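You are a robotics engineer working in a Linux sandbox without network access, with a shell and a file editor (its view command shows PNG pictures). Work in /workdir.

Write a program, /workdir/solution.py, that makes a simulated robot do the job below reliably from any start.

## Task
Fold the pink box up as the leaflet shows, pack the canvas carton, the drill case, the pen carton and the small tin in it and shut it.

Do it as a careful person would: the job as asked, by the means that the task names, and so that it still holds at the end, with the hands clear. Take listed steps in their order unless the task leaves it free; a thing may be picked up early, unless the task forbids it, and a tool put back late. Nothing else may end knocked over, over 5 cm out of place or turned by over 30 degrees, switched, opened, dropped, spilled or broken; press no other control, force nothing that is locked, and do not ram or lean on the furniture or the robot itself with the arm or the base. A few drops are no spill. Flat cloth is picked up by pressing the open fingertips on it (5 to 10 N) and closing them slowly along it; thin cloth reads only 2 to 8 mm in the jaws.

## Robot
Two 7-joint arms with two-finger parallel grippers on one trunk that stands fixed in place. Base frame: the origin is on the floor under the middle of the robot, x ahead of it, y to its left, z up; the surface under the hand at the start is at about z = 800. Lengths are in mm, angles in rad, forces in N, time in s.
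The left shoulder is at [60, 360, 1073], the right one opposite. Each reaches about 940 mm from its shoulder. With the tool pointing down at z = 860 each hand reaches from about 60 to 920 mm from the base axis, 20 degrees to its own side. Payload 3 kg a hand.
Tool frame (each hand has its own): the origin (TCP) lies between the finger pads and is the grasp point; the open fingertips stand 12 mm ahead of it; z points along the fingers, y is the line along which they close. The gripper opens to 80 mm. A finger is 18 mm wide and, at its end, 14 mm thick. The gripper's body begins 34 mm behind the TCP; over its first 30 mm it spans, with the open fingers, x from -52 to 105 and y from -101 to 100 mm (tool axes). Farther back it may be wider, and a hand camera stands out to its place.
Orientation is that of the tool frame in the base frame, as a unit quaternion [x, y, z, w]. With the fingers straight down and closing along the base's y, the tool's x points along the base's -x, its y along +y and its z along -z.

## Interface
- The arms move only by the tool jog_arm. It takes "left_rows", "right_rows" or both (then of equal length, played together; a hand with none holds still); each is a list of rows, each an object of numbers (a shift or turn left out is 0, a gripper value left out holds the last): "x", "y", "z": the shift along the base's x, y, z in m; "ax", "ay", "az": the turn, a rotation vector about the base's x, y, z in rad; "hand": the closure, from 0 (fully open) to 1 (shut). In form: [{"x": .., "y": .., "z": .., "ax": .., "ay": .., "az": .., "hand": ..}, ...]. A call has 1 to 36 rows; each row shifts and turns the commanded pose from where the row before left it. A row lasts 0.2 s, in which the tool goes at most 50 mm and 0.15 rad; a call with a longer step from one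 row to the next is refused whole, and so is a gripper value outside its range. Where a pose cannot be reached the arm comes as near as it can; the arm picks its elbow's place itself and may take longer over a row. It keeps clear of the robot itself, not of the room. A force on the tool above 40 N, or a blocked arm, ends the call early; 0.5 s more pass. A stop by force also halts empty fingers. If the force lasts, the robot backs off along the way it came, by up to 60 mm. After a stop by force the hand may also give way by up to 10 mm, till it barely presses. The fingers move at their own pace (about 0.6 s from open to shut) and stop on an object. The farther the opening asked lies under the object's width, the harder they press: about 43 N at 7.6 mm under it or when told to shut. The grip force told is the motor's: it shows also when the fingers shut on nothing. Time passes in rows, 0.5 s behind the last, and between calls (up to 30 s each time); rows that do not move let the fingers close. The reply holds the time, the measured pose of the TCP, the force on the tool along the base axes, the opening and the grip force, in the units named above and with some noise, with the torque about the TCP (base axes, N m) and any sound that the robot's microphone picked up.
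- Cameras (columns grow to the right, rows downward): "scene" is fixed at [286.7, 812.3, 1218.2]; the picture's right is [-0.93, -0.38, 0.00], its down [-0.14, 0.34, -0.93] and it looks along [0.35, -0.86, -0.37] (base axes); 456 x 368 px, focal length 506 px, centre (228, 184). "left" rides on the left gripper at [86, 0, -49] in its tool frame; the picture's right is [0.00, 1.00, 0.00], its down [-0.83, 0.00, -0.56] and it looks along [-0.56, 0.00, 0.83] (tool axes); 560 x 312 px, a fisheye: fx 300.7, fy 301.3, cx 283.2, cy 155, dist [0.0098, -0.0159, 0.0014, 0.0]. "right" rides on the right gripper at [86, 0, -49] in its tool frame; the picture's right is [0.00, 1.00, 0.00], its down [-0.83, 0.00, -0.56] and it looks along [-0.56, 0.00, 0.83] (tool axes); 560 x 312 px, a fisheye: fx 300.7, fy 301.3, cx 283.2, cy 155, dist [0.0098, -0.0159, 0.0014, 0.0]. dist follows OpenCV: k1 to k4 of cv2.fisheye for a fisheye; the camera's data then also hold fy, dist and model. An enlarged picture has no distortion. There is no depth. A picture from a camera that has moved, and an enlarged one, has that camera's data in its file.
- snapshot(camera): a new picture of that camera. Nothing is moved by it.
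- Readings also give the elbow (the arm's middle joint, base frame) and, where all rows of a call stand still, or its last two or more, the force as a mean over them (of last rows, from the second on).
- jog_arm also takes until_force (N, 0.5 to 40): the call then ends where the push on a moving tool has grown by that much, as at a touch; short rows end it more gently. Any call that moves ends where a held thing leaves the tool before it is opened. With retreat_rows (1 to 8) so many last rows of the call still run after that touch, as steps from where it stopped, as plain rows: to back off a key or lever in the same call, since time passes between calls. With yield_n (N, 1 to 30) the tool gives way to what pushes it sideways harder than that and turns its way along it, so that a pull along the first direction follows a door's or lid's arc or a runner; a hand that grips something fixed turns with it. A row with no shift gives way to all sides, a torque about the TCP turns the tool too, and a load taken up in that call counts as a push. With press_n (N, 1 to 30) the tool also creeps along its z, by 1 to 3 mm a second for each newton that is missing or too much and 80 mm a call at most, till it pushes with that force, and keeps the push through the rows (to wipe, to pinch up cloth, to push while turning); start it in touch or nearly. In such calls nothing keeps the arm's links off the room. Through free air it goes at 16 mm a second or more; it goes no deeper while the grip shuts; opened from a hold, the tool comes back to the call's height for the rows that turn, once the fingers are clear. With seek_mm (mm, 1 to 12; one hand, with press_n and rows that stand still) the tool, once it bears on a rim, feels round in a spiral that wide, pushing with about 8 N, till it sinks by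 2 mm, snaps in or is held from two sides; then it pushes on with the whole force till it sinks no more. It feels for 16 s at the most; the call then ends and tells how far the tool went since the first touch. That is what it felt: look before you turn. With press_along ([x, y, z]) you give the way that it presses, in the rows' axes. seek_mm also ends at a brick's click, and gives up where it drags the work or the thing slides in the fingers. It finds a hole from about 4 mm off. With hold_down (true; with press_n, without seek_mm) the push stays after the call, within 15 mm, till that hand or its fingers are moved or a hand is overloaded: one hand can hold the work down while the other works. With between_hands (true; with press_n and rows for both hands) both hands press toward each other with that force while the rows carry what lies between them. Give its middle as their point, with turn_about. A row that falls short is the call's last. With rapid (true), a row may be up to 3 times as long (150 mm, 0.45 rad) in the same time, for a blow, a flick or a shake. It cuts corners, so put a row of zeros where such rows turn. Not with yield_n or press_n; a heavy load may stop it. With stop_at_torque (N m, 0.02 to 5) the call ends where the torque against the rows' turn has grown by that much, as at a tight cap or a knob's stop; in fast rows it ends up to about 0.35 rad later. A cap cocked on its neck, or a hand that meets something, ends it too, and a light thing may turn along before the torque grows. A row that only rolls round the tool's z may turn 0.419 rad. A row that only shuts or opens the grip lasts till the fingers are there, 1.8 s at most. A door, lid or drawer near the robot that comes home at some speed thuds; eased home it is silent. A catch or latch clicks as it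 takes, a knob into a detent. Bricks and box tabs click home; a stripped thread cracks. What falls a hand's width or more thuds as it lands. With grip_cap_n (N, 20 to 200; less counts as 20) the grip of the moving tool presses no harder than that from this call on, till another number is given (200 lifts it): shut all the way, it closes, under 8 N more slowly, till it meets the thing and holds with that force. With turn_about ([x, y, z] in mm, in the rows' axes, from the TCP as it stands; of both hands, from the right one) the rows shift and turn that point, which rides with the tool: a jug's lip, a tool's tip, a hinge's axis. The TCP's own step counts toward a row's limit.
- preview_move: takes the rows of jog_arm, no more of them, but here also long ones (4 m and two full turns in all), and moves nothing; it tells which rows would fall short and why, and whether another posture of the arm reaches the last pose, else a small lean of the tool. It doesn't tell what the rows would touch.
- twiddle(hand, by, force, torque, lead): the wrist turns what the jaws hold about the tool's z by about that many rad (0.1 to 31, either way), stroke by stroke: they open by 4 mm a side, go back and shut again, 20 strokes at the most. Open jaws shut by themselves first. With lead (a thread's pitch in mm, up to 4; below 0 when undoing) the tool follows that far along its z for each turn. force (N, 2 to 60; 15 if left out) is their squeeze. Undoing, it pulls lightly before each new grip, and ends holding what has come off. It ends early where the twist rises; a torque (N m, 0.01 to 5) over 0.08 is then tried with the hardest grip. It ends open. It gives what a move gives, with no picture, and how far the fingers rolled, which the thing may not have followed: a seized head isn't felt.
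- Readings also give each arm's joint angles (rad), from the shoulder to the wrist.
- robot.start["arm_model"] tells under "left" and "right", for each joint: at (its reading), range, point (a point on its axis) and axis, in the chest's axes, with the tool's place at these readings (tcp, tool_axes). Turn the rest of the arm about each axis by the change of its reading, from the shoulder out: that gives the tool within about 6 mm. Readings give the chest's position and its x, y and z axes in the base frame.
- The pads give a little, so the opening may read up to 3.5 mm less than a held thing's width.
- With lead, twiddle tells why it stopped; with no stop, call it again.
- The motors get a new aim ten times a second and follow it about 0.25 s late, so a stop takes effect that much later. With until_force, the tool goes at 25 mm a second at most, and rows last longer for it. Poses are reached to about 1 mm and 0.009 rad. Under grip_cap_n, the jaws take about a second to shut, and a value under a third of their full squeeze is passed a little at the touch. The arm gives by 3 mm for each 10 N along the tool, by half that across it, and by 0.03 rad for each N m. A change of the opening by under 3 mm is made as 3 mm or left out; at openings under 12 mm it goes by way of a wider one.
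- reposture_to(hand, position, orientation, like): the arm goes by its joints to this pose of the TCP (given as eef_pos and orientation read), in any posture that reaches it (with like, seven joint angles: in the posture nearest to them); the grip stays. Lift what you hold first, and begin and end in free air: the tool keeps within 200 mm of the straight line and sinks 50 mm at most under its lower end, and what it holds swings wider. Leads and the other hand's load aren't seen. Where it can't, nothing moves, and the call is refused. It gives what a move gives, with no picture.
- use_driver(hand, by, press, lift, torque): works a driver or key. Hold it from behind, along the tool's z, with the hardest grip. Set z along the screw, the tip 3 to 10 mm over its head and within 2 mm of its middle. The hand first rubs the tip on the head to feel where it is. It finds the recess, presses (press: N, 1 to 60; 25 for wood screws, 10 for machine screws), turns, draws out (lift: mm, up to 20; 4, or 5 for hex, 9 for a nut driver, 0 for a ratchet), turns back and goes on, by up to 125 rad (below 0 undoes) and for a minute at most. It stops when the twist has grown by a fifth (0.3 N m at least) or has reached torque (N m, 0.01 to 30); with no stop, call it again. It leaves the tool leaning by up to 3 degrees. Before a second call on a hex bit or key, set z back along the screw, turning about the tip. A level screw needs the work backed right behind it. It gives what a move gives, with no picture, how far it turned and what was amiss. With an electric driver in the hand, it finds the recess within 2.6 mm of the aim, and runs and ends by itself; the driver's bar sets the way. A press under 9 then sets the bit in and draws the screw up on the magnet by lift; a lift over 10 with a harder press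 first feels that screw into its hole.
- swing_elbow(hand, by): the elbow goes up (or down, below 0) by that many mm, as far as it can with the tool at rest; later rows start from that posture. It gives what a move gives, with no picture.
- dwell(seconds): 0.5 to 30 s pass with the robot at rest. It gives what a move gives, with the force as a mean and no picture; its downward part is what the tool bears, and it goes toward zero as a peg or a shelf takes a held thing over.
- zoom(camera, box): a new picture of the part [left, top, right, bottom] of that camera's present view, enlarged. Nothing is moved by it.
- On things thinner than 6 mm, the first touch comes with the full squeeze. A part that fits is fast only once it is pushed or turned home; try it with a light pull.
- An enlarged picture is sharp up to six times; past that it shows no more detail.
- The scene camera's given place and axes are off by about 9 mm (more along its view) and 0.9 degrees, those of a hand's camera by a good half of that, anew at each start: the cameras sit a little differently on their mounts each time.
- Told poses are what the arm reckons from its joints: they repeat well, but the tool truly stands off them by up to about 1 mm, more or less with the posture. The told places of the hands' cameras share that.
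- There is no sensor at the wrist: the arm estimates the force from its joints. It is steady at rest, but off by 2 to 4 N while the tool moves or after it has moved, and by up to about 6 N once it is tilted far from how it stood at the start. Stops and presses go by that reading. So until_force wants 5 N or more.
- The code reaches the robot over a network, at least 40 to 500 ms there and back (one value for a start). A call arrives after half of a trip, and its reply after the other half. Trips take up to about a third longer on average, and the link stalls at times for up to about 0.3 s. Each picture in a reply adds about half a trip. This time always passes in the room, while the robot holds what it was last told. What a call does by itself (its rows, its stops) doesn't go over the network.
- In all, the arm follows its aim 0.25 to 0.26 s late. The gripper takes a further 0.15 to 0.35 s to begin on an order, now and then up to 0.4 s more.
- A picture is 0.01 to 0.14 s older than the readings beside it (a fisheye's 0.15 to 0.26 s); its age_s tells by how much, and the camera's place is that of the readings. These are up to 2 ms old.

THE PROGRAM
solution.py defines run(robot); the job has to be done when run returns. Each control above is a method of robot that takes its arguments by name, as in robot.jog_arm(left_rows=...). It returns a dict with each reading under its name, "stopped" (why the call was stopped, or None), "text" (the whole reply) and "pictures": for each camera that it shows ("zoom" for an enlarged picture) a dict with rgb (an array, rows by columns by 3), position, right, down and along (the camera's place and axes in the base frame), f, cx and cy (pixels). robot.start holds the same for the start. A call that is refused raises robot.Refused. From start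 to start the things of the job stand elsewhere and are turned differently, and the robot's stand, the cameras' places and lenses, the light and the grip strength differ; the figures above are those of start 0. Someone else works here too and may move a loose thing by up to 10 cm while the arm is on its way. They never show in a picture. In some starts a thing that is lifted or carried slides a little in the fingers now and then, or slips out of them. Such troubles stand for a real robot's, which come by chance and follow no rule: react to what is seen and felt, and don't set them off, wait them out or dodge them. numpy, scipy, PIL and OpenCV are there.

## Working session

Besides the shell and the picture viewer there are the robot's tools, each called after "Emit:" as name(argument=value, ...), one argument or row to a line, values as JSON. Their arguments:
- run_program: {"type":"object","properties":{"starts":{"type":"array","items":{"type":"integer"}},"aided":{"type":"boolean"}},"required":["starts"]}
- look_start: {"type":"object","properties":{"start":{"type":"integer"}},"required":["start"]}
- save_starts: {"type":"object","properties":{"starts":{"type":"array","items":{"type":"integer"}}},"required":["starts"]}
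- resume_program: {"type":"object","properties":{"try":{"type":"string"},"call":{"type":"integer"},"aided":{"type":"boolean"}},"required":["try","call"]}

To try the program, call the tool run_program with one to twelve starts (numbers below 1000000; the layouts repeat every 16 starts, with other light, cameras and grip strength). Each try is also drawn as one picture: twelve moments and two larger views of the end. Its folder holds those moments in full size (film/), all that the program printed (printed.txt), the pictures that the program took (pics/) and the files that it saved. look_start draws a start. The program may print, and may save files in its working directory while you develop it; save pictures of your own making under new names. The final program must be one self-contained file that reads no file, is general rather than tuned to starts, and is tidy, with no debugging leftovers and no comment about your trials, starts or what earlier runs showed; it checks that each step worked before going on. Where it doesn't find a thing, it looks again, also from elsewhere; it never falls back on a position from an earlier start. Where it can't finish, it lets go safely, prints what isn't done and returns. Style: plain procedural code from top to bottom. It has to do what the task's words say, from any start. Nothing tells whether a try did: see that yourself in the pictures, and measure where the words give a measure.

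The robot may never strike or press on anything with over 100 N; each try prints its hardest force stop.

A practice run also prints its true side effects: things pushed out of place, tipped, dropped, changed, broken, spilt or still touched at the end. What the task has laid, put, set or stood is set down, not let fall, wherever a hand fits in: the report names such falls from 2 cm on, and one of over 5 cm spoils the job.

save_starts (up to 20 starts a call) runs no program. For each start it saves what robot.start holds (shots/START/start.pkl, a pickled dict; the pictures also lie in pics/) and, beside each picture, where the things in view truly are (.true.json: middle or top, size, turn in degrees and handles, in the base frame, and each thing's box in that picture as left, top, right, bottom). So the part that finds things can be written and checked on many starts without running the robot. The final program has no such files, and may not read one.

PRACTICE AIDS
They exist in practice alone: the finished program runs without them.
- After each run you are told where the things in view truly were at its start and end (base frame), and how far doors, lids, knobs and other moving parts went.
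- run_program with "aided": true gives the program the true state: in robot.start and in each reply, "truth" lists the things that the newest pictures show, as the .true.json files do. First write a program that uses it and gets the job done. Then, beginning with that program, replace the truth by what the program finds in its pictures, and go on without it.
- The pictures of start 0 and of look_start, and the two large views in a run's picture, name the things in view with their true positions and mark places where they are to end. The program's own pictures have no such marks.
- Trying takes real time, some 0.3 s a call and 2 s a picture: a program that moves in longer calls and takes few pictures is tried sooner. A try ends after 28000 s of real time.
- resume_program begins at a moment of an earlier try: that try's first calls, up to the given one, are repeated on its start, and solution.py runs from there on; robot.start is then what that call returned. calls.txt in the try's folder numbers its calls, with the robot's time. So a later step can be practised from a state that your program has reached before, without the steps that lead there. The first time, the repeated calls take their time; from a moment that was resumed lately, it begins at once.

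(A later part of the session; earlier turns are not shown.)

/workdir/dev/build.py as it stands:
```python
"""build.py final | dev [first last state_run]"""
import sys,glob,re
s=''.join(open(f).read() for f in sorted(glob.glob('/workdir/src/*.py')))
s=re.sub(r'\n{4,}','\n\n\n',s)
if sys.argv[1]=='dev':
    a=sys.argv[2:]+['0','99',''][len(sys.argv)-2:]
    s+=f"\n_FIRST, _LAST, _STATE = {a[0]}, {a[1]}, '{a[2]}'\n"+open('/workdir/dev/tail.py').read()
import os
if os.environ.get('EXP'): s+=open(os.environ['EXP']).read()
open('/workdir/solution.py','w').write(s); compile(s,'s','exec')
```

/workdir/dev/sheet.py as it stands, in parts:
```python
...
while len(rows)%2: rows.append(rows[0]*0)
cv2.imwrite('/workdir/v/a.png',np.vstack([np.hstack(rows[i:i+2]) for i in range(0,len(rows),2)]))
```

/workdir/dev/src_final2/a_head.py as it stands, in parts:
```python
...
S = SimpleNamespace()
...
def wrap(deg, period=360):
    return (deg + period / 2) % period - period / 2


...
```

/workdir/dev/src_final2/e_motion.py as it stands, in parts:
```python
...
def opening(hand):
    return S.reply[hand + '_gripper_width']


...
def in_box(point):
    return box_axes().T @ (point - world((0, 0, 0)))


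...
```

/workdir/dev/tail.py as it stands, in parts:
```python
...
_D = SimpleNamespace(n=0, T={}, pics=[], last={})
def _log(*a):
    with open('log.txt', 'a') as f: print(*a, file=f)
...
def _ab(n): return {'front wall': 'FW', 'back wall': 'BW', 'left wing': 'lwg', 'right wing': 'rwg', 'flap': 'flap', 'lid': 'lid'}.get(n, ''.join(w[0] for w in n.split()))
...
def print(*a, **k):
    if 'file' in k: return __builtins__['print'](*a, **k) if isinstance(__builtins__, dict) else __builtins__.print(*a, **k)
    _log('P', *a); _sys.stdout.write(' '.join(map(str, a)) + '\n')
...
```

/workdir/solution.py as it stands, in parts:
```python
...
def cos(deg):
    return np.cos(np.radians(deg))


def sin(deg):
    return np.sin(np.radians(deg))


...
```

Emit:
run_program(
  starts=[109,110,112,113,114,115],
  aided=false,
)

```text
start 109: the program ran to its end; ended at 774 s after 464 calls; force stops 0; side effects: none; picture: runs/066_start109/film.png
truly, at the start (base frame, mm): pink box middle [660.0, -290.0, 801.0], turned -174.0 degrees; canvas carton middle [636.0, 262.0, 810.0], turned 89.0 degrees; pink box inside top [660.0, -291.0, 803.0], turned -174.0 degrees; drill case middle [639.0, -19.0, 810.0], turned -80.0 degrees; pen carton middle [564.0, 200.0, 809.0], turned 103.0 degrees; small tin middle [653.0, 150.0, 809.0], turned 172.0 degrees; pink box right side middle [542.0, -302.0, 801.0], turned to 0.0 degrees (shut 90.0, open 0.0); pink box right front ear middle [531.0, -190.0, 801.0], turned to -0.0 degrees (shut 90.0, open 0.0); leaflet middle [845.0, 136.0, 933.0], turned -88.0 degrees; pink box front wall middle [648.0, -177.0, 801.0], turned to -0.0 degrees (shut 90.0, open 0.0); pink box right back ear middle [554.0, -414.0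, 801.0], turned to 0.0 degrees (shut 90.0, open 0.0); pink box wall top middle [645.0, -147.0, 801.0], turned to -0.0 degrees (shut 90.0, open 0.0); pink box inner wall middle [642.0, -118.0, 801.0], turned to -0.0 degrees (shut 90.0, open 0.0); pink box back wall middle [672.0, -402.0, 801.0], turned to -0.0 degrees (shut 90.0, open 0.0); pink box left side middle [777.0, -277.0, 801.0], turned to 0.0 degrees (shut 90.0, open 0.0); pink box left front ear middle [765.0, -165.0, 801.0], turned to -0.0 degrees (shut 90.0, open 0.0)
truly, at the end (base frame, mm): canvas carton middle [628.0, -267.0, 813.0], turned -90.0 degrees; pen carton middle [570.0, -265.0, 812.0], turned 89.0 degrees; small tin middle [695.0, -316.0, 812.0], turned -118.0 degrees; pink box right back ear middle [573.0, -345.0, 828.0], turned to 89.5 degrees (shut 90.0, open 0.0); pink box back wall middle [636.0, -350.0, 828.0], turned to 87.7 degrees (shut 90.0, open 0.0); pink box right lid wing middle [551.0, -264.0, 834.0], turned to 91.9 degrees (shut 90.0, open 0.0); pink box right side middle [546.0, -261.0, 828.0], turned to 89.6 degrees (shut 90.0, open 0.0); pink box lid middle [637.0, -270.0, 855.0], turned to 92.0 degrees (shut 90.0, open 0.0); pink box left back ear middle [698.0, -348.0, 828.0], turned to 89.5 degrees (shut 90.0, open 0.0); pink box wall top middle [640.0, -179.0, 855.0], turned to 88.7 degrees (shut 90.0, open 0.0); pink box left side middle [729.0, -265.0, 828.0], turned to 89.2 degrees (shut 90.0, open 0.0)
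truly, parts that move: pink box right side turns from 90 (shut) to 0 (open) degrees: 0 at the start, 0 to 128.6 on the way, 89.6 at the end; pink box right front ear turns from 90 (shut) to 0 (open) degrees: -0 at the start, -0 to 171.9 on the way, 89.6 at the end; pink box front wall turns from 90 (shut) to 0 (open) degrees: -0 at the start, -0.4 to 90.5 on the way, 89.5 at the end; pink box right back ear turns from 90 (shut) to 0 (open) degrees: 0 at the start, 0 to 171.5 on the way, 89.5 at the end; pink box wall top turns from 90 (shut) to 0 (open) degrees: -0 at the start, -0.1 to 97.8 on the way, 88.7 at the end; pink box inner wall turns from 90 (shut) to 0 (open) degrees: -0 at the start, -0.1 to 108.2 on the way, 90.6 at the end; pink box back wall turns from 90 (shut) to 0 (open) degrees: -0 at the start, -1.9 to 90.5 on the way, 87.7 at the end; pink box left side turns from 90 (shut) to 0 (open) degrees: 0 at the start, 0 to 128.6 on the way, 89.2 at the end
pack the canvas carton: the fingers have come down on the canvas carton
The box is folded, packed and shut.

start 110: the program ran to its end; ended at 466 s after 286 calls; force stops 0; side effects: none; picture: runs/066_start110/film.png
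truly, at the start (base frame, mm): pink box middle [692.0, -353.0, 801.0], turned 160.0 degrees; canvas carton middle [629.0, 250.0, 810.0], turned 89.0 degrees; pink box inside top [692.0, -355.0, 803.0], turned 160.0 degrees; drill case middle [542.0, 27.0, 810.0], turned -104.0 degrees; pen carton middle [657.0, -50.0, 809.0], turned -88.0 degrees; small tin middle [545.0, 156.0, 809.0], turned -130.0 degrees; pink box right side middle [581.0, -314.0, 801.0], turned to 0.0 degrees (shut 90.0, open 0.0); pink box right back ear middle [543.0, -420.0, 801.0], turned to 0.0 degrees (shut 90.0, open 0.0); pink box right front ear middle [619.0, -208.0, 801.0], turned to -0.0 degrees (shut 90.0, open 0.0); leaflet middle [794.0, 136.0, 933.0], turned -91.0 degrees; pink box right lid wing middle [515.0, -529.0, 801.0], turned to 0.0 degrees (shut 90.0, open 0.0); pink box back wall middle [654.0, -460.0, 801.0], turned to -0.0 degrees (shut 90.0, open 0.0); pink box front wall middle [730.0, -247.0, 801.0], turned to -0.0 degrees (shut 90.0, open 0.0); pink box lid middle [618.0, -562.0, 801.0], turned to 0.0 degrees (shut 90.0, open 0.0); pink box wall top middle [740.0, -219.0, 801.0], turned to -0.0 degrees (shut 90.0, open 0.0); pink box inner wall middle [750.0, -191.0, 801.0], turned to -0.0 degrees (shut 90.0, open 0.0)
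truly, at the end (base frame, mm): pink box middle [524.0, -267.0, 802.0], turned -120.0 degrees; canvas carton middle [629.0, 250.0, 810.0], turned 89.0 degrees; pink box inside top [526.0, -268.0, 803.0], turned -120.0 degrees; drill case middle [542.0, 27.0, 810.0], turned -104.0 degrees; pen carton middle [657.0, -50.0, 809.0], turned -88.0 degrees; small tin middle [545.0, 156.0, 809.0], turned -130.0 degrees; pink box right back ear middle [558.0, -376.0, 838.0], turned to 88.5 degrees (shut 90.0, open 0.0); pink box right side middle [472.0, -356.0, 826.0], turned to 64.8 degrees (shut 90.0, open 0.0); pink box right front ear middle [413.0, -291.0, 838.0], turned to 88.7 degrees (shut 90.0, open 0.0); pink box right lid wing middle [664.0, -474.0, 802.0], turned to 1.3 degrees (shut 90.0, open 0.0); pink box inner wall middle [441.0, -219.0, 861.0], turned to 49.0 degrees (shut 90.0, open 0.0); pink box back wall middle [622.0, -324.0, 802.0], turned to -0.0 degrees (shut 90.0, open 0.0); pink box wall top middle [421.0, -207.0, 846.0], turned to 52.5 degrees (shut 90.0, open 0.0); pink box front wall middle [435.0, -215.0, 822.0], turned to 50.3 degrees (shut 90.0, open 0.0); pink box left back ear middle [636.0, -246.0, 837.0], turned to 84.9 degrees (shut 90.0, open 0.0); pink box lid middle [715.0, -379.0, 801.0], turned to 0.0 degrees (shut 90.0, open 0.0)
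truly, parts that move: pink box right side turns from 90 (shut) to 0 (open) degrees: 0 at the start, 0 to 128.9 on the way, 64.8 at the end; pink box right back ear turns from 90 (shut) to 0 (open) degrees: 0 at the start, 0 to 171.8 on the way, 88.5 at the end; pink box right front ear turns from 90 (shut) to 0 (open) degrees: -0 at the start, -0 to 171.9 on the way, 88.7 at the end; pink box right lid wing turns from 90 (shut) to 0 (open) degrees: 0 at the start, 0 to 1.4 on the way, 1.3 at the end; pink box back wall turns from 90 (shut) to 0 (open) degrees: -0 at the start, -2.2 to 6.7 on the way, -0 at the end; pink box front wall turns from 90 (shut) to 0 (open) degrees: -0 at the start, -0.4 to 90.5 on the way, 50.3 at the end; pink box lid turns from 90 (shut) to 0 (open) degrees: 0 at the start, -0.6 to 1.5 on the way, 0 at the end; pink box wall top turns from 90 (shut) to 0 (open) degrees: -0 at the start, -0.1 to 98.8 on the way, 52.5 at the end
roll the front wall: an ear props the inner wall
roll the front wall: an ear props the inner wall
Stopped: could not roll the front wall.  Not done: roll the front wall; fold the lid's wings; fold the lid's flap; set the wings upright; pack the four things; shut the lid.

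start 112: the program ran to its end; ended at 819 s after 404 calls; force stops 0; side effects: none; picture: runs/066_start112/film.png
truly, at the start (base frame, mm): pink box middle [691.0, -271.0, 801.0], turned -152.0 degrees; canvas carton middle [647.0, 173.0, 810.0], turned -176.0 degrees; pink box inside top [692.0, -273.0, 803.0], turned -152.0 degrees; drill case middle [587.0, -2.0, 810.0], turned 80.0 degrees; pen carton middle [594.0, 303.0, 809.0], turned 90.0 degrees; small tin middle [677.0, 39.0, 809.0], turned 26.0 degrees; pink box right front ear middle [534.0, -229.0, 801.0], turned to -0.0 degrees (shut 90.0, open 0.0); pink box right side middle [587.0, -328.0, 801.0], turned to 0.0 degrees (shut 90.0, open 0.0); pink box wall top middle [623.0, -146.0, 801.0], turned to -0.0 degrees (shut 90.0, open 0.0); pink box front wall middle [637.0, -172.0, 801.0], turned to -0.0 degrees (shut 90.0, open 0.0); pink box inner wall middle [609.0, -120.0, 801.0], turned to -0.0 degrees (shut 90.0, open 0.0); pink box right back ear middle [641.0, -427.0, 801.0], turned to 0.0 degrees (shut 90.0, open 0.0); leaflet middle [843.0, 136.0, 933.0], turned -92.0 degrees; pink box left front ear middle [741.0, -116.0, 801.0], turned to -0.0 degrees (shut 90.0, open 0.0); pink box back wall middle [745.0, -371.0, 801.0], turned to -0.0 degrees (shut 90.0, open 0.0); pink box left side middle [795.0, -215.0, 801.0], turned to 0.0 degrees (shut 90.0, open 0.0)
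truly, at the end (base frame, mm): canvas carton middle [627.0, -270.0, 813.0], turned -90.0 degrees; pen carton middle [570.0, -267.0, 812.0], turned -90.0 degrees; pink box back wall middle [636.0, -352.0, 828.0], turned to 87.7 degrees (shut 90.0, open 0.0); pink box right lid wing middle [550.0, -268.0, 834.0], turned to 91.1 degrees (shut 90.0, open 0.0); pink box right side middle [545.0, -264.0, 828.0], turned to 89.4 degrees (shut 90.0, open 0.0); pink box lid middle [637.0, -271.0, 855.0], turned to 91.9 degrees (shut 90.0, open 0.0); pink box wall top middle [637.0, -181.0, 855.0], turned to 89.9 degrees (shut 90.0, open 0.0); pink box lid flap middle [637.0, -189.0, 834.0], turned to 87.8 degrees (shut 90.0, open 0.0); pink box left side middle [729.0, -265.0, 828.0], turned to 89.2 degrees (shut 90.0, open 0.0)
truly, parts that move: pink box right front ear turns from 90 (shut) to 0 (open) degrees: -0 at the start, -0 to 171.8 on the way, 89.6 at the end; pink box right side turns from 90 (shut) to 0 (open) degrees: 0 at the start, 0 to 128.4 on the way, 89.4 at the end; pink box wall top turns from 90 (shut) to 0 (open) degrees: -0 at the start, -0.2 to 98.7 on the way, 89.9 at the end; pink box front wall turns from 90 (shut) to 0 (open) degrees: -0 at the start, -0.4 to 90.5 on the way, 89.5 at the end; pink box inner wall turns from 90 (shut) to 0 (open) degrees: -0 at the start, -0.1 to 109 on the way, 89.4 at the end; pink box right back ear turns from 90 (shut) to 0 (open) degrees: 0 at the start, 0 to 171.7 on the way, 89.5 at the end; pink box left front ear turns from 90 (shut) to 0 (open) degrees: -0 at the start, -0 to 171.7 on the way, 89.6 at the end; pink box back wall turns from 90 (shut) to 0 (open) degrees: -0 at the start, -2.4 to 90.5 on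 the way, 87.7 at the end
The box is folded, packed and shut.

start 113: the program ran to its end; ended at 758 s after 419 calls; force stops 0; side effects: none; picture: runs/066_start113/film.png
truly, at the start (base frame, mm): pink box middle [608.0, -318.0, 801.0], turned 178.0 degrees; canvas carton middle [652.0, 211.0, 810.0], turned 92.0 degrees; pink box inside top [608.0, -319.0, 803.0], turned 178.0 degrees; drill case middle [635.0, -43.0, 810.0], turned 165.0 degrees; pen carton middle [535.0, 45.0, 809.0], turned -108.0 degrees; small tin middle [540.0, 157.0, 809.0], turned 18.0 degrees; pink box back wall middle [603.0, -431.0, 801.0], turned to -0.0 degrees (shut 90.0, open 0.0); pink box right side middle [490.0, -313.0, 801.0], turned to -0.0 degrees (shut 90.0, open 0.0); pink box front wall middle [612.0, -205.0, 801.0], turned to -0.0 degrees (shut 90.0, open 0.0); pink box left side middle [726.0, -323.0, 801.0], turned to 0.0 degrees (shut 90.0, open 0.0); pink box wall top middle [614.0, -175.0, 801.0], turned to -0.0 degrees (shut 90.0, open 0.0); leaflet middle [794.0, 140.0, 933.0], turned -90.0 degrees; pink box right back ear middle [485.0, -425.0, 801.0], turned to 0.0 degrees (shut 90.0, open 0.0); pink box right front ear middle [494.0, -200.0, 801.0], turned to -0.0 degrees (shut 90.0, open 0.0); pink box left back ear middle [721.0, -435.0, 801.0], turned to 0.0 degrees (shut 90.0, open 0.0); pink box left front ear middle [730.0, -210.0, 801.0], turned to -0.0 degrees (shut 90.0, open 0.0)
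truly, at the end (base frame, mm): pink box middle [582.0, -265.0, 801.0], turned 180.0 degrees; canvas carton middle [572.0, -270.0, 813.0], turned 90.0 degrees; pink box inside top [582.0, -266.0, 803.0], turned 180.0 degrees; drill case middle [634.0, -242.0, 813.0], turned -90.0 degrees; pen carton middle [515.0, -268.0, 812.0], turned -90.0 degrees; small tin middle [640.0, -315.0, 812.0], turned 82.0 degrees; pink box right back ear middle [520.0, -348.0, 828.0], turned to 89.5 degrees (shut 90.0, open 0.0); pink box back wall middle [582.0, -352.0, 828.0], turned to 87.9 degrees (shut 90.0, open 0.0); pink box right lid wing middle [495.0, -268.0, 835.0], turned to 91.2 degrees (shut 90.0, open 0.0); pink box lid middle [582.0, -272.0, 855.0], turned to 91.7 degrees (shut 90.0, open 0.0); pink box right side middle [490.0, -265.0, 828.0], turned to 90.0 degrees (shut 90.0, open 0.0); pink box left back ear middle [644.0, -348.0, 828.0], turned to 90.0 degrees (shut 90.0, open 0.0); pink box left lid wing middle [668.0, -268.0, 835.0], turned to 91.4 degrees (shut 90.0, open 0.0); pink box left side middle [674.0, -265.0, 828.0], turned to 89.2 degrees (shut 90.0, open 0.0); pink box wall top middle [582.0, -181.0, 855.0], turned to 84.9 degrees (shut 90.0, open 0.0); pink box right front ear middle [520.0, -181.0, 828.0], turned to 89.6 degrees (shut 90.0, open 0.0)
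truly, parts that move: pink box back wall turns from 90 (shut) to 0 (open) degrees: -0 at the start, -1 to 90.5 on the way, 87.9 at the end; pink box right side turns from 90 (shut) to 0 (open) degrees: -0 at the start, -0 to 128.7 on the way, 90 at the end; pink box front wall turns from 90 (shut) to 0 (open) degrees: -0 at the start, -0.5 to 90.5 on the way, 89.5 at the end; pink box left side turns from 90 (shut) to 0 (open) degrees: 0 at the start, 0 to 128.7 on the way, 89.2 at the end; pink box wall top turns from 90 (shut) to 0 (open) degrees: -0 at the start, -0.4 to 98.4 on the way, 84.9 at the end; pink box right back ear turns from 90 (shut) to 0 (open) degrees: 0 at the start, 0 to 171.2 on the way, 89.5 at the end; pink box right front ear turns from 90 (shut) to 0 (open) degrees: -0 at the start, -0 to 172 on the way, 89.6 at the end; pink box left back ear turns from 90 (shut) to 0 (open) degrees: 0 at the start, 0 to 171.5 on the way, 90 at the end
The box is folded, packed and shut.

start 114: the program ran to its end; ended at 800 s after 424 calls; force stops 0; side effects: none; picture: runs/066_start114/film.png
truly, at the start (base frame, mm): pink box middle [642.0, -243.0, 801.0], turned 160.0 degrees; canvas carton middle [583.0, 284.0, 810.0], turned 29.0 degrees; pink box inside top [641.0, -244.0, 803.0], turned 160.0 degrees; drill case middle [590.0, 70.0, 810.0], turned -97.0 degrees; pen carton middle [523.0, 51.0, 809.0], turned -84.0 degrees; small tin middle [567.0, 177.0, 809.0], turned -8.0 degrees; pink box right side middle [531.0, -202.0, 801.0], turned to 0.0 degrees (shut 90.0, open 0.0); pink box right back ear middle [492.0, -307.0, 801.0], turned to 0.0 degrees (shut 90.0, open 0.0); pink box back wall middle [603.0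, -349.0, 801.0], turned to -0.0 degrees (shut 90.0, open 0.0); pink box right front ear middle [570.0, -96.0, 801.0], turned to -0.0 degrees (shut 90.0, open 0.0); leaflet middle [775.0, 206.0, 933.0], turned -88.0 degrees; pink box front wall middle [681.0, -137.0, 801.0], turned to -0.0 degrees (shut 90.0, open 0.0); pink box right lid wing middle [463.0, -416.0, 801.0], turned to 0.0 degrees (shut 90.0, open 0.0); pink box wall top middle [692.0, -109.0, 801.0], turned to -0.0 degrees (shut 90.0, open 0.0); pink box lid middle [565.0, -450.0, 801.0], turned to 0.0 degrees (shut 90.0, open 0.0); pink box left side middle [753.0, -284.0, 801.0], turned to 0.0 degrees (shut 90.0, open 0.0)
truly, at the end (base frame, mm): canvas carton middle [574.0, -275.0, 813.0], turned 89.0 degrees; pink box back wall middle [581.0, -355.0, 828.0], turned to 87.8 degrees (shut 90.0, open 0.0); pink box right lid wing middle [497.0, -269.0, 835.0], turned to 91.8 degrees (shut 90.0, open 0.0); pink box lid middle [583.0, -275.0, 856.0], turned to 91.4 degrees (shut 90.0, open 0.0); pink box right side middle [491.0, -266.0, 828.0], turned to 89.8 degrees (shut 90.0, open 0.0); pink box left side middle [675.0, -269.0, 828.0], turned to 89.2 degrees (shut 90.0, open 0.0); pink box wall top middle [584.0, -184.0, 855.0], turned to 86.6 degrees (shut 90.0, open 0.0); pink box inner wall middle [584.0, -188.0, 829.0], turned to 92.6 degrees (shut 90.0, open 0.0); pink box front wall middle [585.0, -181.0, 828.0], turned to 89.5 degrees (shut 90.0, open 0.0)
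truly, parts that move: pink box right side turns from 90 (shut) to 0 (open) degrees: 0 at the start, 0 to 129.5 on the way, 89.8 at the end; pink box right back ear turns from 90 (shut) to 0 (open) degrees: 0 at the start, 0 to 171.9 on the way, 89.5 at the end; pink box back wall turns from 90 (shut) to 0 (open) degrees: -0 at the start, -1.7 to 90.5 on the way, 87.8 at the end; pink box right front ear turns from 90 (shut) to 0 (open) degrees: -0 at the start, -0 to 172 on the way, 89.6 at the end; pink box front wall turns from 90 (shut) to 0 (open) degrees: -0 at the start, -0.4 to 90.5 on the way, 89.5 at the end; pink box right lid wing turns from 90 (shut) to 0 (open) degrees: 0 at the start, 0 to 172 on the way, 91.8 at the end; pink box wall top turns from 90 (shut) to 0 (open) degrees: -0 at the start, -0.2 to 98.1 on the way, 86.6 at the end; pink box lid turns from 90 (shut) to 0 (open) degrees: 0 at the start, -1.8 to 91.4 on the way, 91.4 at the end
The box is folded, packed and shut.

start 115: the program ran to its end; ended at 810 s after 391 calls; force stops 0; side effects: none; picture: runs/066_start115/film.png
truly, at the start (base frame, mm): pink box middle [618.0, -297.0, 801.0], turned -155.0 degrees; canvas carton middle [630.0, 244.0, 810.0], turned 95.0 degrees; pink box inside top [618.0, -298.0, 803.0], turned -155.0 degrees; drill case middle [614.0, -16.0, 810.0], turned 87.0 degrees; pen carton middle [512.0, 146.0, 809.0], turned -74.0 degrees; small tin middle [594.0, 124.0, 809.0], turned -153.0 degrees; leaflet middle [779.0, 135.0, 933.0], turned -91.0 degrees; pink box right side middle [510.0, -346.0, 801.0], turned to 0.0 degrees (shut 90.0, open 0.0); pink box right front ear middle [463.0, -243.0, 801.0], turned to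 -0.0 degrees (shut 90.0, open 0.0); pink box front wall middle [570.0, -194.0, 801.0], turned to -0.0 degrees (shut 90.0, open 0.0); pink box wall top middle [558.0, -166.0, 801.0], turned to -0.0 degrees (shut 90.0, open 0.0); pink box right back ear middle [557.0, -448.0, 801.0], turned to 0.0 degrees (shut 90.0, open 0.0); pink box inner wall middle [546.0, -140.0, 801.0], turned to -0.0 degrees (shut 90.0, open 0.0); pink box back wall middle [665.0, -400.0, 801.0], turned to -0.0 degrees (shut 90.0, open 0.0); pink box left side middle [725.0, -248.0, 801.0], turned to 0.0 degrees (shut 90.0, open 0.0); pink box left front ear middle [678.0, -145.0, 801.0], turned to -0.0 degrees (shut 90.0, open 0.0)
truly, at the end (base frame, mm): pink box middle [587.0, -268.0, 801.0], turned 179.0 degrees; canvas carton middle [578.0, -275.0, 813.0], turned 89.0 degrees; pink box inside top [587.0, -270.0, 803.0], turned 179.0 degrees; drill case middle [641.0, -247.0, 813.0], turned 88.0 degrees; pen carton middle [520.0, -272.0, 812.0], turned -91.0 degrees; small tin middle [644.0, -324.0, 812.0], turned -97.0 degrees; pink box right back ear middle [522.0, -350.0, 828.0], turned to 89.5 degrees (shut 90.0, open 0.0); pink box back wall middle [585.0, -356.0, 828.0], turned to 87.9 degrees (shut 90.0, open 0.0); pink box right lid wing middle [500.0, -269.0, 834.0], turned to 91.8 degrees (shut 90.0, open 0.0); pink box lid middle [586.0, -275.0, 855.0], turned to 91.7 degrees (shut 90.0, open 0.0); pink box right side middle [495.0, -266.0, 828.0], turned to 89.7 degrees (shut 90.0, open 0.0); pink box left back ear middle [647.0, -353.0, 828.0], turned to 89.8 degrees (shut 90.0, open 0.0); pink box left lid wing middle [673.0, -273.0, 834.0], turned to 92.2 degrees (shut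 90.0, open 0.0); pink box left side middle [678.0, -270.0, 828.0], turned to 89.2 degrees (shut 90.0, open 0.0); pink box wall top middle [589.0, -184.0, 855.0], turned to 89.0 degrees (shut 90.0, open 0.0); pink box right front ear middle [526.0, -183.0, 828.0], turned to 89.6 degrees (shut 90.0, open 0.0)
truly, parts that move: pink box right side turns from 90 (shut) to 0 (open) degrees: 0 at the start, 0 to 129.1 on the way, 89.7 at the end; pink box right front ear turns from 90 (shut) to 0 (open) degrees: -0 at the start, -0 to 172 on the way, 89.6 at the end; pink box front wall turns from 90 (shut) to 0 (open) degrees: -0 at the start, -0.2 to 90.6 on the way, 89.5 at the end; pink box wall top turns from 90 (shut) to 0 (open) degrees: -0 at the start, -0.1 to 98.6 on the way, 89 at the end; pink box right back ear turns from 90 (shut) to 0 (open) degrees: 0 at the start, 0 to 172 on the way, 89.5 at the end; pink box inner wall turns from 90 (shut) to 0 (open) degrees: -0 at the start, -0 to 112.9 on the way, 90.2 at the end; pink box back wall turns from 90 (shut) to 0 (open) degrees: -0 at the start, -1.7 to 90.5 on the way, 87.9 at the end; pink box left side turns from 90 (shut) to 0 (open) degrees: 0 at the start, 0 to 129.1 on the way, 89.2 at the end
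The box is folded, packed and shut.
```

```bash
cd /workdir; cat > dev/pics.py <<'EOF'
"""pics.py rundir lo hi : contact sheet of the program's pictures"""
import glob,cv2,numpy as np,sys
p=[f for f in sorted(glob.glob(f'/workdir/runs/{sys.argv[1]}*/pics/*.png')) if int(sys.argv[2])<=int(f.split('/')[-1][:3])<=int(sys.argv[3])]
ims=[]
for f in p:
    i=cv2.imread(f); i=np.clip((i/255.)**0.7*255,0,255).astype(np.uint8)
    i=i[:,80:480].copy() if i.shape[:2]==(312,560) else cv2.resize(i,(400,312))
    cv2.putText(i,f.split('/')[-1][:-4],(5,20),0,0.6,(0,255,255),2); ims.append(i)
while len(ims)%4: ims.append(ims[0]*0)
cv2.imwrite('/workdir/v/a.png',np.vstack([np.hstack(ims[i:i+4]) for i in range(0,len(ims),4)]))
EOF
python dev/pics.py 066_start110 125 999; sed -n '140,290p' runs/066_start110/calls.txt | awk '{printf "%s:%s:%s ", $1,$2,substr($4,1,4)}'
```

```text
140:218.4:jog_ 141:222.0:jog_ 142:223.6:jog_ 143:223.7:snap 144:230.1:jog_ 145:231.7:jog_ 146:232.8:jog_ 147:236.0:jog_ 148:237.2:jog_ 149:238.6:jog_ 150:243.5:jog_ 151:243.6:snap 152:245.6:jog_ 153:247.6:repo 154:252.2:jog_ 155:257.2:repo 156:258.8:jog_ 157:260.3:jog_ 158:261.9:jog_ 159:262.9:jog_ 160:266.5:jog_ 161:268.3:jog_ 162:271.1:jog_ 163:272.3:jog_ 164:273.5:jog_ 165:274.7:jog_ 166:275.9:jog_ 167:277.2:jog_ 168:278.5:jog_ 169:279.5:jog_ 170:281.0:jog_ 171:282.0:jog_ 172:285.8:jog_ 173:287.3:jog_ 174:288.6:jog_ 175:289.4:jog_ 176:290.2:jog_ 177:291.1:jog_ 178:292.1:jog_ 179:293.1:jog_ 180:294.3:jog_ 181:295.3:jog_ 182:296.1:jog_ 183:296.9:jog_ 184:297.7:jog_ 185:298.5:jog_ 186:299.3:jog_ 187:300.1:jog_ 188:301.1:jog_ 189:302.1:jog_ 190:303.1:jog_ 191:303.9:jog_ 192:304.9:jog_ 193:305.7:jog_ 194:306.5:jog_ 195:307.2:jog_ 196:308.0:jog_ 197:308.8:jog_ 198:309.6:jog_ 199:310.8:jog_ 200:311.7:jog_ 201:312.7:jog_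 202:313.5:jog_ 203:314.3:jog_ 204:315.1:jog_ 205:315.9:jog_ 206:316.7:jog_ 207:317.5:jog_ 208:318.3:jog_ 209:319.1:jog_ 210:320.1:jog_ 211:321.2:jog_ 212:322.2:jog_ 213:323.0:jog_ 214:324.0:jog_ 215:324.8:jog_ 216:325.5:jog_ 217:326.3:jog_ 218:327.1:jog_ 219:328.8:jog_ 220:330.4:jog_ 221:331.4:jog_ 222:332.4:jog_ 223:333.4:jog_ 224:336.8:jog_ 225:339.4:repo 226:340.6:jog_ 227:342.0:jog_ 228:346.4:jog_ 229:346.4:snap 230:348.6:jog_ 231:351.1:repo 232:355.8:jog_ 233:360.5:repo 234:361.9:jog_ 235:363.3:jog_ 236:364.9:jog_ 237:365.9:jog_ 238:369.5:jog_ 239:372.1:jog_ 240:374.3:jog_ 241:376.0:jog_ 242:377.0:jog_ 243:378.0:jog_ 244:381.8:jog_ 245:382.6:jog_ 246:384.8:jog_ 247:385.8:jog_ 248:389.5:jog_ 249:390.5:jog_ 250:392.7:repo 251:394.4:jog_ 252:395.8:jog_ 253:400.3:jog_ 254:400.4:snap 255:402.5:jog_ 256:405.0:repo 257:409.6:jog_ 258:414.5:repo 259:416.1:jog_ 260:417.6:jog_ 261:419.2:jog_ 262:420.2:jog_ 263:424.1:jog_ 264:426.4:jog_ 265:428.0:jog_ 266:429.7:jog_ 267:430.7:jog_ 268:431.7:jog_ 269:435.5:jog_ 270:436.3:jog_ 271:438.1:jog_ 272:438.9:jog_ 273:443.4:jog_ 274:444.4:jog_ 275:446.5:repo 276:448.3:jog_ 277:449.7:jog_ 278:454.1:jog_ 279:454.2:snap 280:456.0:jog_ 281:458.0:jog_ 282:459.4:jog_ 283:460.2:jog_ 284:462.0:jog_ 285:464.0:jog_ 286:466.4:repo 
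```

View /workdir/v/a.png

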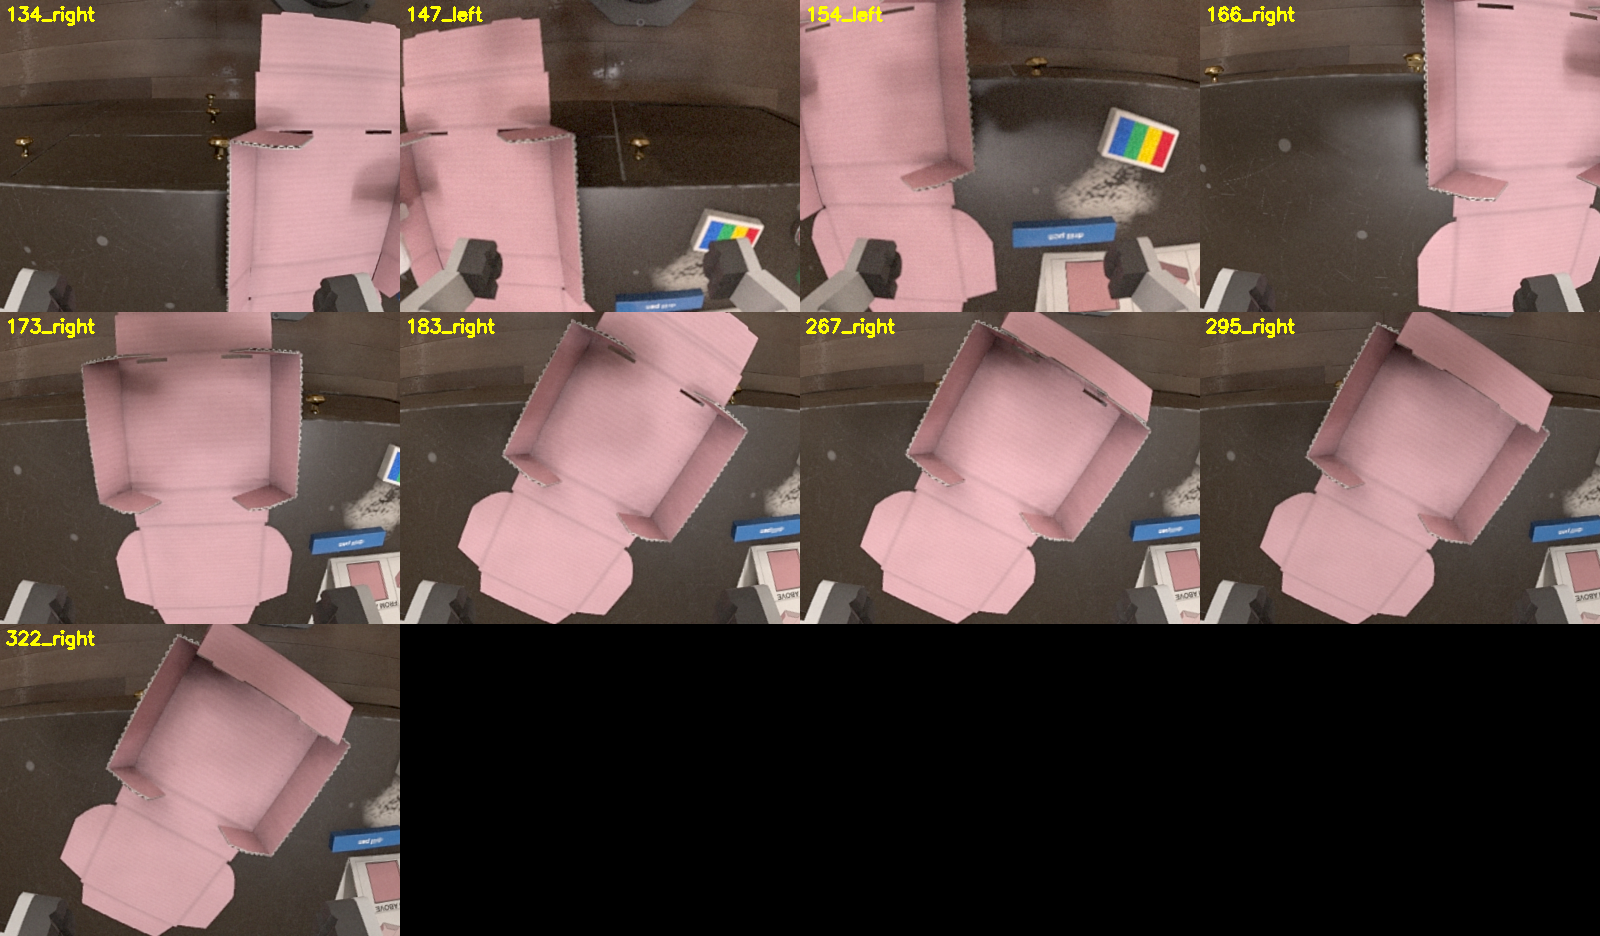

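```bash
cd /workdir && ls dev/exp*; cat > dev/exp_roll.py <<'EOF'

_move = move
def move(ways, *a, **k):
    r = _move(ways, *a, **k)
    fr = _sys._getframe(1); names = []
    while fr: names.append(fr.f_code.co_name); fr = fr.f_back
    if 'roll_front' in names and 'right' in S.holding and names[0] in ('roll_front', 'raise_front', 'raise_front_again', 'shift'):
        T = {}
        for c in ('scene', 'left', 'right'):
            S.robot.snapshot(camera=c); T.update(_D.last)
        t = T.get('pink box'); s = ''
        if t: s = f"box {in_box(np.array(t['centre'], float))} yaw {wrap(t['yaw'] + 180 - S.box['yaw']):.0f} tilt {t.get('tilt')}"
        _log('T', s, *[f"{_ab(n)}={T[n]['now']:.0f}" for n in ('front wall', 'wall top', 'inner wall', 'left wall', 'right wall', 'left front ear', 'right front ear') if n in T], 'rw', opening('right'))
    return r
EOF
EXP=dev/exp_roll.py python dev/build.py dev 0 5
```

```text
dev/exp1.py
dev/exp2.py
dev/exp3.py
```

Emit:
run_program(
  starts=[110],
  aided=true,
)

```text
start 110: the program ran to its end; ended at 350 s after 267 calls; force stops 0; side effects: none; picture: runs/067_start110/film.png
truly, at the start (base frame, mm): pink box middle [692.0, -353.0, 801.0], turned 160.0 degrees; canvas carton middle [629.0, 250.0, 810.0], turned 89.0 degrees; pink box inside top [692.0, -355.0, 803.0], turned 160.0 degrees; drill case middle [542.0, 27.0, 810.0], turned -104.0 degrees; pen carton middle [657.0, -50.0, 809.0], turned -88.0 degrees; small tin middle [545.0, 156.0, 809.0], turned -130.0 degrees; pink box right side middle [581.0, -314.0, 801.0], turned to 0.0 degrees (shut 90.0, open 0.0); pink box right back ear middle [543.0, -420.0, 801.0], turned to 0.0 degrees (shut 90.0, open 0.0); pink box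 right front ear middle [619.0, -208.0, 801.0], turned to -0.0 degrees (shut 90.0, open 0.0); leaflet middle [794.0, 136.0, 933.0], turned -91.0 degrees; pink box right lid wing middle [515.0, -529.0, 801.0], turned to 0.0 degrees (shut 90.0, open 0.0); pink box back wall middle [654.0, -460.0, 801.0], turned to -0.0 degrees (shut 90.0, open 0.0); pink box front wall middle [730.0, -247.0, 801.0], turned to -0.0 degrees (shut 90.0, open 0.0); pink box lid middle [618.0, -562.0, 801.0], turned to 0.0 degrees (shut 90.0, open 0.0); pink box wall top middle [740.0, -219.0, 801.0], turned to -0.0 degrees (shut 90.0, open 0.0); pink box inner wall middle [750.0, -191.0, 801.0], turned to -0.0 degrees (shut 90.0, open 0.0)
truly, at the end (base frame, mm): pink box middle [519.0, -274.0, 802.0], turned -120.0 degrees; canvas carton middle [629.0, 250.0, 810.0], turned 89.0 degrees; pink box inside top [520.0, -275.0, 803.0], turned -120.0 degrees; drill case middle [542.0, 27.0, 810.0], turned -104.0 degrees; pen carton middle [657.0, -50.0, 809.0], turned -88.0 degrees; small tin middle [545.0, 156.0, 809.0], turned -130.0 degrees; pink box wall top middle [446.0, -232.0, 855.0], turned to 89.9 degrees (shut 90.0, open 0.0); pink box right side middle [472.0, -353.0, 828.0], turned to 89.4 degrees (shut 90.0, open 0.0); pink box right back ear middle [559.0, -370.0, 828.0], turned to 89.6 degrees (shut 90.0, open 0.0); pink box inner wall middle [450.0, -234.0, 828.0], turned to 89.4 degrees (shut 90.0, open 0.0); pink box front wall middle [444.0, -230.0, 828.0], turned to 89.5 degrees (shut 90.0, open 0.0); pink box left back ear middle [624.0, -263.0, 828.0], turned to 84.4 degrees (shut 90.0, open 0.0); pink box left side middle [565.0, -195.0, 828.0], turned to 89.2 degrees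 (shut 90.0, open 0.0); pink box back wall middle [616.0, -331.0, 801.0], turned to -0.0 degrees (shut 90.0, open 0.0); pink box lid middle [710.0, -386.0, 801.0], turned to 0.0 degrees (shut 90.0, open 0.0); pink box right lid wing middle [658.0, -480.0, 802.0], turned to 0.8 degrees (shut 90.0, open 0.0)
truly, parts that move: pink box right side turns from 90 (shut) to 0 (open) degrees: 0 at the start, 0 to 128.3 on the way, 89.4 at the end; pink box right back ear turns from 90 (shut) to 0 (open) degrees: 0 at the start, 0 to 172 on the way, 89.6 at the end; pink box right front ear turns from 90 (shut) to 0 (open) degrees: -0 at the start, -0 to 172 on the way, 89.6 at the end; pink box right lid wing turns from 90 (shut) to 0 (open) degrees: 0 at the start, 0 to 0.9 on the way, 0.8 at the end; pink box back wall turns from 90 (shut) to 0 (open) degrees: -0 at the start, -2.3 to 1.3 on the way, -0 at the end; pink box front wall turns from 90 (shut) to 0 (open) degrees: -0 at the start, -0.3 to 90.5 on the way, 89.5 at the end; pink box lid turns from 90 (shut) to 0 (open) degrees: 0 at the start, -0.6 to 0.1 on the way, 0 at the end; pink box wall top turns from 90 (shut) to 0 (open) degrees: -0 at the start, -0.5 to 97.4 on the way, 89.9 at the end
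The box is folded, packed and shut.
```

```bash
cd /workdir && sed -n '/== 5/,$p' runs/067_start110/log.txt | sed -E 's/ J \[[^]]*\]//g; s/<roll_front|<fold_front//' | cut -c1-170; sed -n '150,160p' runs/067_start110/calls.txt | tr '\n' ';'
```

```text
== 5 roll the front wall call 143
# 144 release_wall  l [109.9  11.2  43.5] F [-0.6  0.7  1.3] w 39.8
# 145 release_wall  l [126.2  11.7 129.8] F [0.1 1.3 0.3] w 39.8
# 146 park  l [126.3  11.2 200.2] F [-1.2  2.1  1.2] w 39.8
# 147 travel<park  l [737.2  66.2 301.1] F [ 0.  -0.1  0. ] w 79.9
# 148 travel<look_at  r [  3.4  -0.5 309.6] F [ 0.5 -0.4  1.5] w 79.9
@ 149 r box 488.5,-284.5,91.6 cov 0.99 err 1.5,0.5,-0.4
# 150 travel<approach  r [-125.6  -30.4  128.7] F [ 1.2 -0.1  3.3] w 50.0
# 151 hold_wall<slide_tray  r [-107.2  -30.1   37.5] F [1.4 0.2 3.6] w 50.0
# 152 hold_wall<slide_tray  r [-106.7  -30.1   39.7] F [0.8 3.  7.9] w 3.1
# 153 slide_tray<place_tray  r [-106.7  -30.1   40. ] F [-0.1  0.   7.6] w 3.1
# 154 release_wall<slide_tray  r [-106.7  -30.2   40. ] F [1.7 0.4 2.7] w 39.8
# 155 release_wall<slide_tray  r [-122.8  -29.9  125.8] F [-0.6  0.3  1.6] w 39.8
# 156 travel<look_at  r [-29.   -7.5 309.2] F [0.7 0.4 0.5] w 79.9
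@ 157 r box 517.3,-274.9,59.9 cov 0.93 err 2.3,0.1,-0.1
# 158 travel<park  r [-223.5  -62.7  299.7] F [0.6 1.5 1.1] w 79.9
# 159 take_posture<park  r [-223.2  -63.5  300.4] F [0.6 0.9 1.7] w 79.9
# 160 travel<approach  r [-126.6  -55.4  129.4] F [1.2 0.7 3.6] w 50.0
# 161 take_posture<hold_wall  r [-126.6  -55.4  129. ] F [0.7 1.4 1.7] w 50.0
# 162 hold_wall  r [-107.7  -54.2   38. ] F [-0.2  0.2  1.9] w 50.0
# 163 hold_wall  r [-107.6  -54.4   37.9] F [0.8 0.1 1.3] w 3.1
# 164 roll_front  r [-91.  -55.6  41.9] F [0.6 1.2 0.2] w 3.1
T box [0.6 0.7 2.5] yaw 0 tilt 0 FW=-0 lw=64 rw=89 lfe=88 rfe=88 rw 3.1
# 168 roll_front  r [-91.1 -54.9  41. ] F [-5.1  1.2 18.8] w 3.1
T box [0.6 0.7 2.5] yaw 0 tilt 0 FW=-0 lw=64 rw=90 lfe=88 rfe=88 rw 3.1
# 172 travel<approach  l [105.2 219.1 105.8] F [1.2 3.  1.3] w 79.9
# 173 raise_front  l [106.1 193.8 -29.3] F [-4.9  7.9  1.6] w 79.6
T box [ 0.8 -1.5  1.5] yaw -1 tilt 0 FW=0 wt=-0 iw=-0 rw=90 lfe=88 rfe=88 rw 3.1
# 177 raise_front  l [104.9 115.8  74. ] F [-1.8  3.6  0.6] w 79.9
T box [ 1.4 -4.6  1.5] yaw -2 tilt 0 FW=64 wt=7 iw=6 lw=64 rw=90 lfe=88 rfe=88 rw 3.1
# 181 raise_front  l [101.1  86.   74.1] F [-2.7  2.2  0.5] w 79.9
T box [ 2.3 -4.1  1.5] yaw -2 tilt 0 FW=83 wt=6 iw=5 lw=64 rw=90 lfe=88 rfe=89 rw 3.1
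# 185 raise_front  l [76.5 77.3 75.7] F [-2.   7.9  2.3] w 74.1
T box [ 0.4 -2.9  2.5] yaw -1 tilt 0 FW=90 wt=6 iw=5 lw=89 rw=90 lfe=90 rfe=90 rw 3.1
# 189 raise_front  l [76.3 54.9 74. ] F [-1.1  8.3  1.8] w 74.5
T box [ 1.4 -4.6  2.5] yaw -2 tilt 0 FW=90 wt=25 iw=13 lw=92 rw=90 lfe=90 rfe=91 rw 3.1
# 193 raise_front  l [75.3 34.1 67.4] F [-1.4  8.3  4.8] w 70.4
T box [ 0.5 -5.1  1.5] yaw -2 tilt 0 FW=90 wt=51 iw=13 lw=92 rw=91 lfe=90 rfe=91 rw 3.1
# 197 raise_front  l [75.  35.3 63.5] F [2.2 3.4 7. ] w 67.3
T box [ 0.5 -5.1  1.5] yaw -2 tilt 0 FW=90 wt=59 iw=13 lw=92 rw=91 lfe=90 rfe=90 rw 3.1
# 201 raise_front  l [74.1 35.5 58. ] F [2.  4.8 7. ] w 64.6
T box [ 0.  -4.2  1.5] yaw -2 tilt 0 FW=90 wt=68 iw=16 lw=92 rw=90 lfe=90 rfe=90 rw 3.1
# 205 raise_front  l [70.9 35.  56.2] F [ 0.9  3.5 10.8] w 61.9
T box [ 0.  -4.2  1.5] yaw -1 tilt 0 FW=90 wt=72 iw=28 lw=92 rw=90 lfe=90 rfe=90 rw 3.1
# 209 roll_front  l [69.7 37.  53.2] F [2.3 6.7 9.2] w 57.8
T box [ 0.4 -2.9  1.5] yaw -1 tilt 0 FW=89 wt=73 iw=48 lw=92 rw=90 lfe=90 rfe=90 rw 3.1
# 213 roll_front  l [67.2 41.6 49.7] F [3.9 2.2 5.6] w 57.8
T box [-0.1 -2.   1.5] yaw 0 tilt 0 FW=90 wt=97 iw=42 lw=91 rw=90 lfe=90 rfe=90 rw 3.1
# 217 roll_front  l [ 49.4 104.4  45.5] F [3.1 1.4 5. ] w 79.9
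T box [-0.7  1.1  1.5] yaw 1 tilt 0 FW=88 wt=97 iw=45 lw=90 rw=90 rw 3.1
# 221 roll_front  l [49.  73.  36.5] F [2.9 1.9 2.4] w 45.2
T box [-0.7  1.1  1.5] yaw 1 tilt 0 FW=88 wt=96 iw=44 lw=90 rw=90 rw 3.1
# 225 roll_front  l [50.5 72.8 32.4] F [-3.5  9.8  8.9] w 27.2
T box [-0.1 -2.   1.5] yaw -1 tilt 0 FW=90 wt=97 iw=60 lw=90 rw=90 rw 3.1
# 229 press_tabs_home  l [49.8 75.3 32.4] F [2.9 0.4 6.2] w 25.2
# 230 press_tabs_home  l [49.7 75.4 32.5] F [3.3 1.6 5.9] w 23.8
# 231 press_tabs_home  l [48.9 81.1 32.5] F [ 3.1 -0.4  6.4] w 16.0
# 232 press_tabs_home  l [49.  82.7 31.9] F [ 2.  -0.5  9.1] w 14.3
# 233 press_tabs_home  l [49.  81.2 31.7] F [1.8 1.6 8.1] w 14.6
# 234 press_tabs_home  l [50.  82.3 31.7] F [0.2 3.8 1.6] w 9.2
# 235 press_tabs_home  l [49.7 82.6 28.1] F [3.  1.  1.8] w 12.9
# 236 press_tabs_home  l [49.6 82.6 24.5] F [1.9 2.7 3.5] w 12.9
# 237 press_tabs_home  l [49.6 82.4 24.4] F [0.5 4.9 9.7] w 12.9
# 238 press_tabs_home  l [49.6 81.9 24.2] F [-0.5  6.1 17.7] w 12.9
# 239 press_tabs_home  l [49.6 81.6 24.1] F [-2.5  8.3 22.3] w 12.9
# 240 press_tabs_home  l [51.  78.  26.5] F [-5.2 10.  -2.5] w 11.6
# 241 press_tabs_home  l [50.9 77.9 26.5] F [-5.1 10.  -2.4] w 11.6
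# 242 press_tabs_home  l [50.  80.8 27.5] F [-1.2  3.1 -0.6] w 9.2
# 243 press_tabs_home  l [49.8 82.1 27.8] F [ 1.7  1.2 -0.6] w 9.9
# 244 press_tabs_home  l [50.8 80.6 27.9] F [-3.9  5.5 -2.3] w 9.5
# 245 press_tabs_home  l [50.9 80.8 27.7] F [-1.3  2.8 -0.6] w 13.3
# 246 press_tabs_home  l [49.5 83.8 27.9] F [ 0.3 -0.5 -1.9] w 13.6
# 247 press_tabs_home  l [49.5 83.9 24.3] F [0.8 0.7 1.3] w 13.6
! 248 press_tabs_home  l [49.4 83.5 23.2] F [-1.   2.5  7. ] w 13.3 heard: click, click
# 249 press_tabs_home  l [49.4 83.1 23.2] F [-0.5  2.7 13.3] w 13.3
# 250 press_tabs_home  l [49.5 82.1 22.7] F [-0.5  2.9 17.6] w 13.3
# 251 press_tabs_home  l [49.3 81.8 22.1] F [-1.6  4.6 20.9] w 13.3
# 252 press_tabs_home  l [49.1 81.3 22.2] F [0.7 2.7 0.5] w 40.5
# 253 press_tabs_home  l [50.  84.3 65.2] F [1.  2.2 0.6] w 40.5
T box [ 1.1 -0.1  1.5] yaw 0 tilt 0 FW=90 wt=90 iw=89 lw=89 rw=89 rfe=90 rw 3.1
# 257 press_tabs_home  l [140.8  83.8 126.2] F [0.5 2.4 0.6] w 40.5
T box [ 1.1 -0.1  2.5] yaw 0 tilt 0 FW=90 wt=90 iw=89 lw=89 rw=90 lfe=90 rfe=90 rw 3.1
# 261 park<front_is_locked  l [140.7  84.1 201. ] F [ 0.1  1.6 -0.7] w 40.5
# 262 travel<park  l [569.8 462.4 300.9] F [1.2 2.2 1.2] w 79.9
# 263 take_posture<park  l [569.8 462.  301. ] F [-0.8  1.4  1.3] w 79.9
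# 264 release_wall<front_is_locked  r [-90.9 -55.9  39. ] F [0.1 0.1 1.4] w 39.8
# 265 release_wall<front_is_locked  r [-90.7 -54.8 124.5] F [-1.1  1.4 -0.3] w 39.8
# 266 travel<look_at  r [-29.1  -8.5 310.2] F [1.9 0.8 0.5] w 79.9
@ 267 r box 520.7,-274.9,59.9 cov 0.94 err 1.7,-0.9,-0.1 FW=88(90) iw=90(89) lw=90(89) rw=90(89)
P The box is folded, packed and shut.
== end call 267
150 240.7 s jog_arm;151 242.1 s jog_arm;152 243.4 s jog_arm;153 246.8 s jog_arm;154 248.0 s jog_arm;155 249.4 s jog_arm;156 254.0 s jog_arm;157 254.1 s snapshot;158 256.0 s jog_arm;159 258.0 s reposture_to;160 262.6 s jog_arm;
```

```bash
cd /workdir && cat > dev/peek.py <<'EOF'
import numpy as np
def run(robot):
    r = robot.start; T = {}
    for c in ('scene', 'left', 'right'):
        T.update({t['name'].replace('pink box ', ''): t for t in robot.snapshot(camera=c)['truth']})
    b = T['pink box']; a = np.radians(b['yaw'] + 180); R = np.array([[np.cos(a), -np.sin(a), 0], [np.sin(a), np.cos(a), 0], [0, 0, 1]])
    print('box', b['centre'], b['yaw'], {n: t['now'] for n, t in T.items() if 'now' in t})
    for h in ('left', 'right'):
        if h + '_eef_pos' in r: print(h, (R.T @ (np.array(r[h + '_eef_pos']) - [*b['centre'][:2], 800])).round(1), r[h + '_wrist_force'], r[h + '_gripper_width'], r[h + '_gripper_force'])
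    robot.zoom(camera='scene', box=[270, 130, 420, 250])
EOF
cp dev/peek.py solution.py
```

```text
(no output)
```

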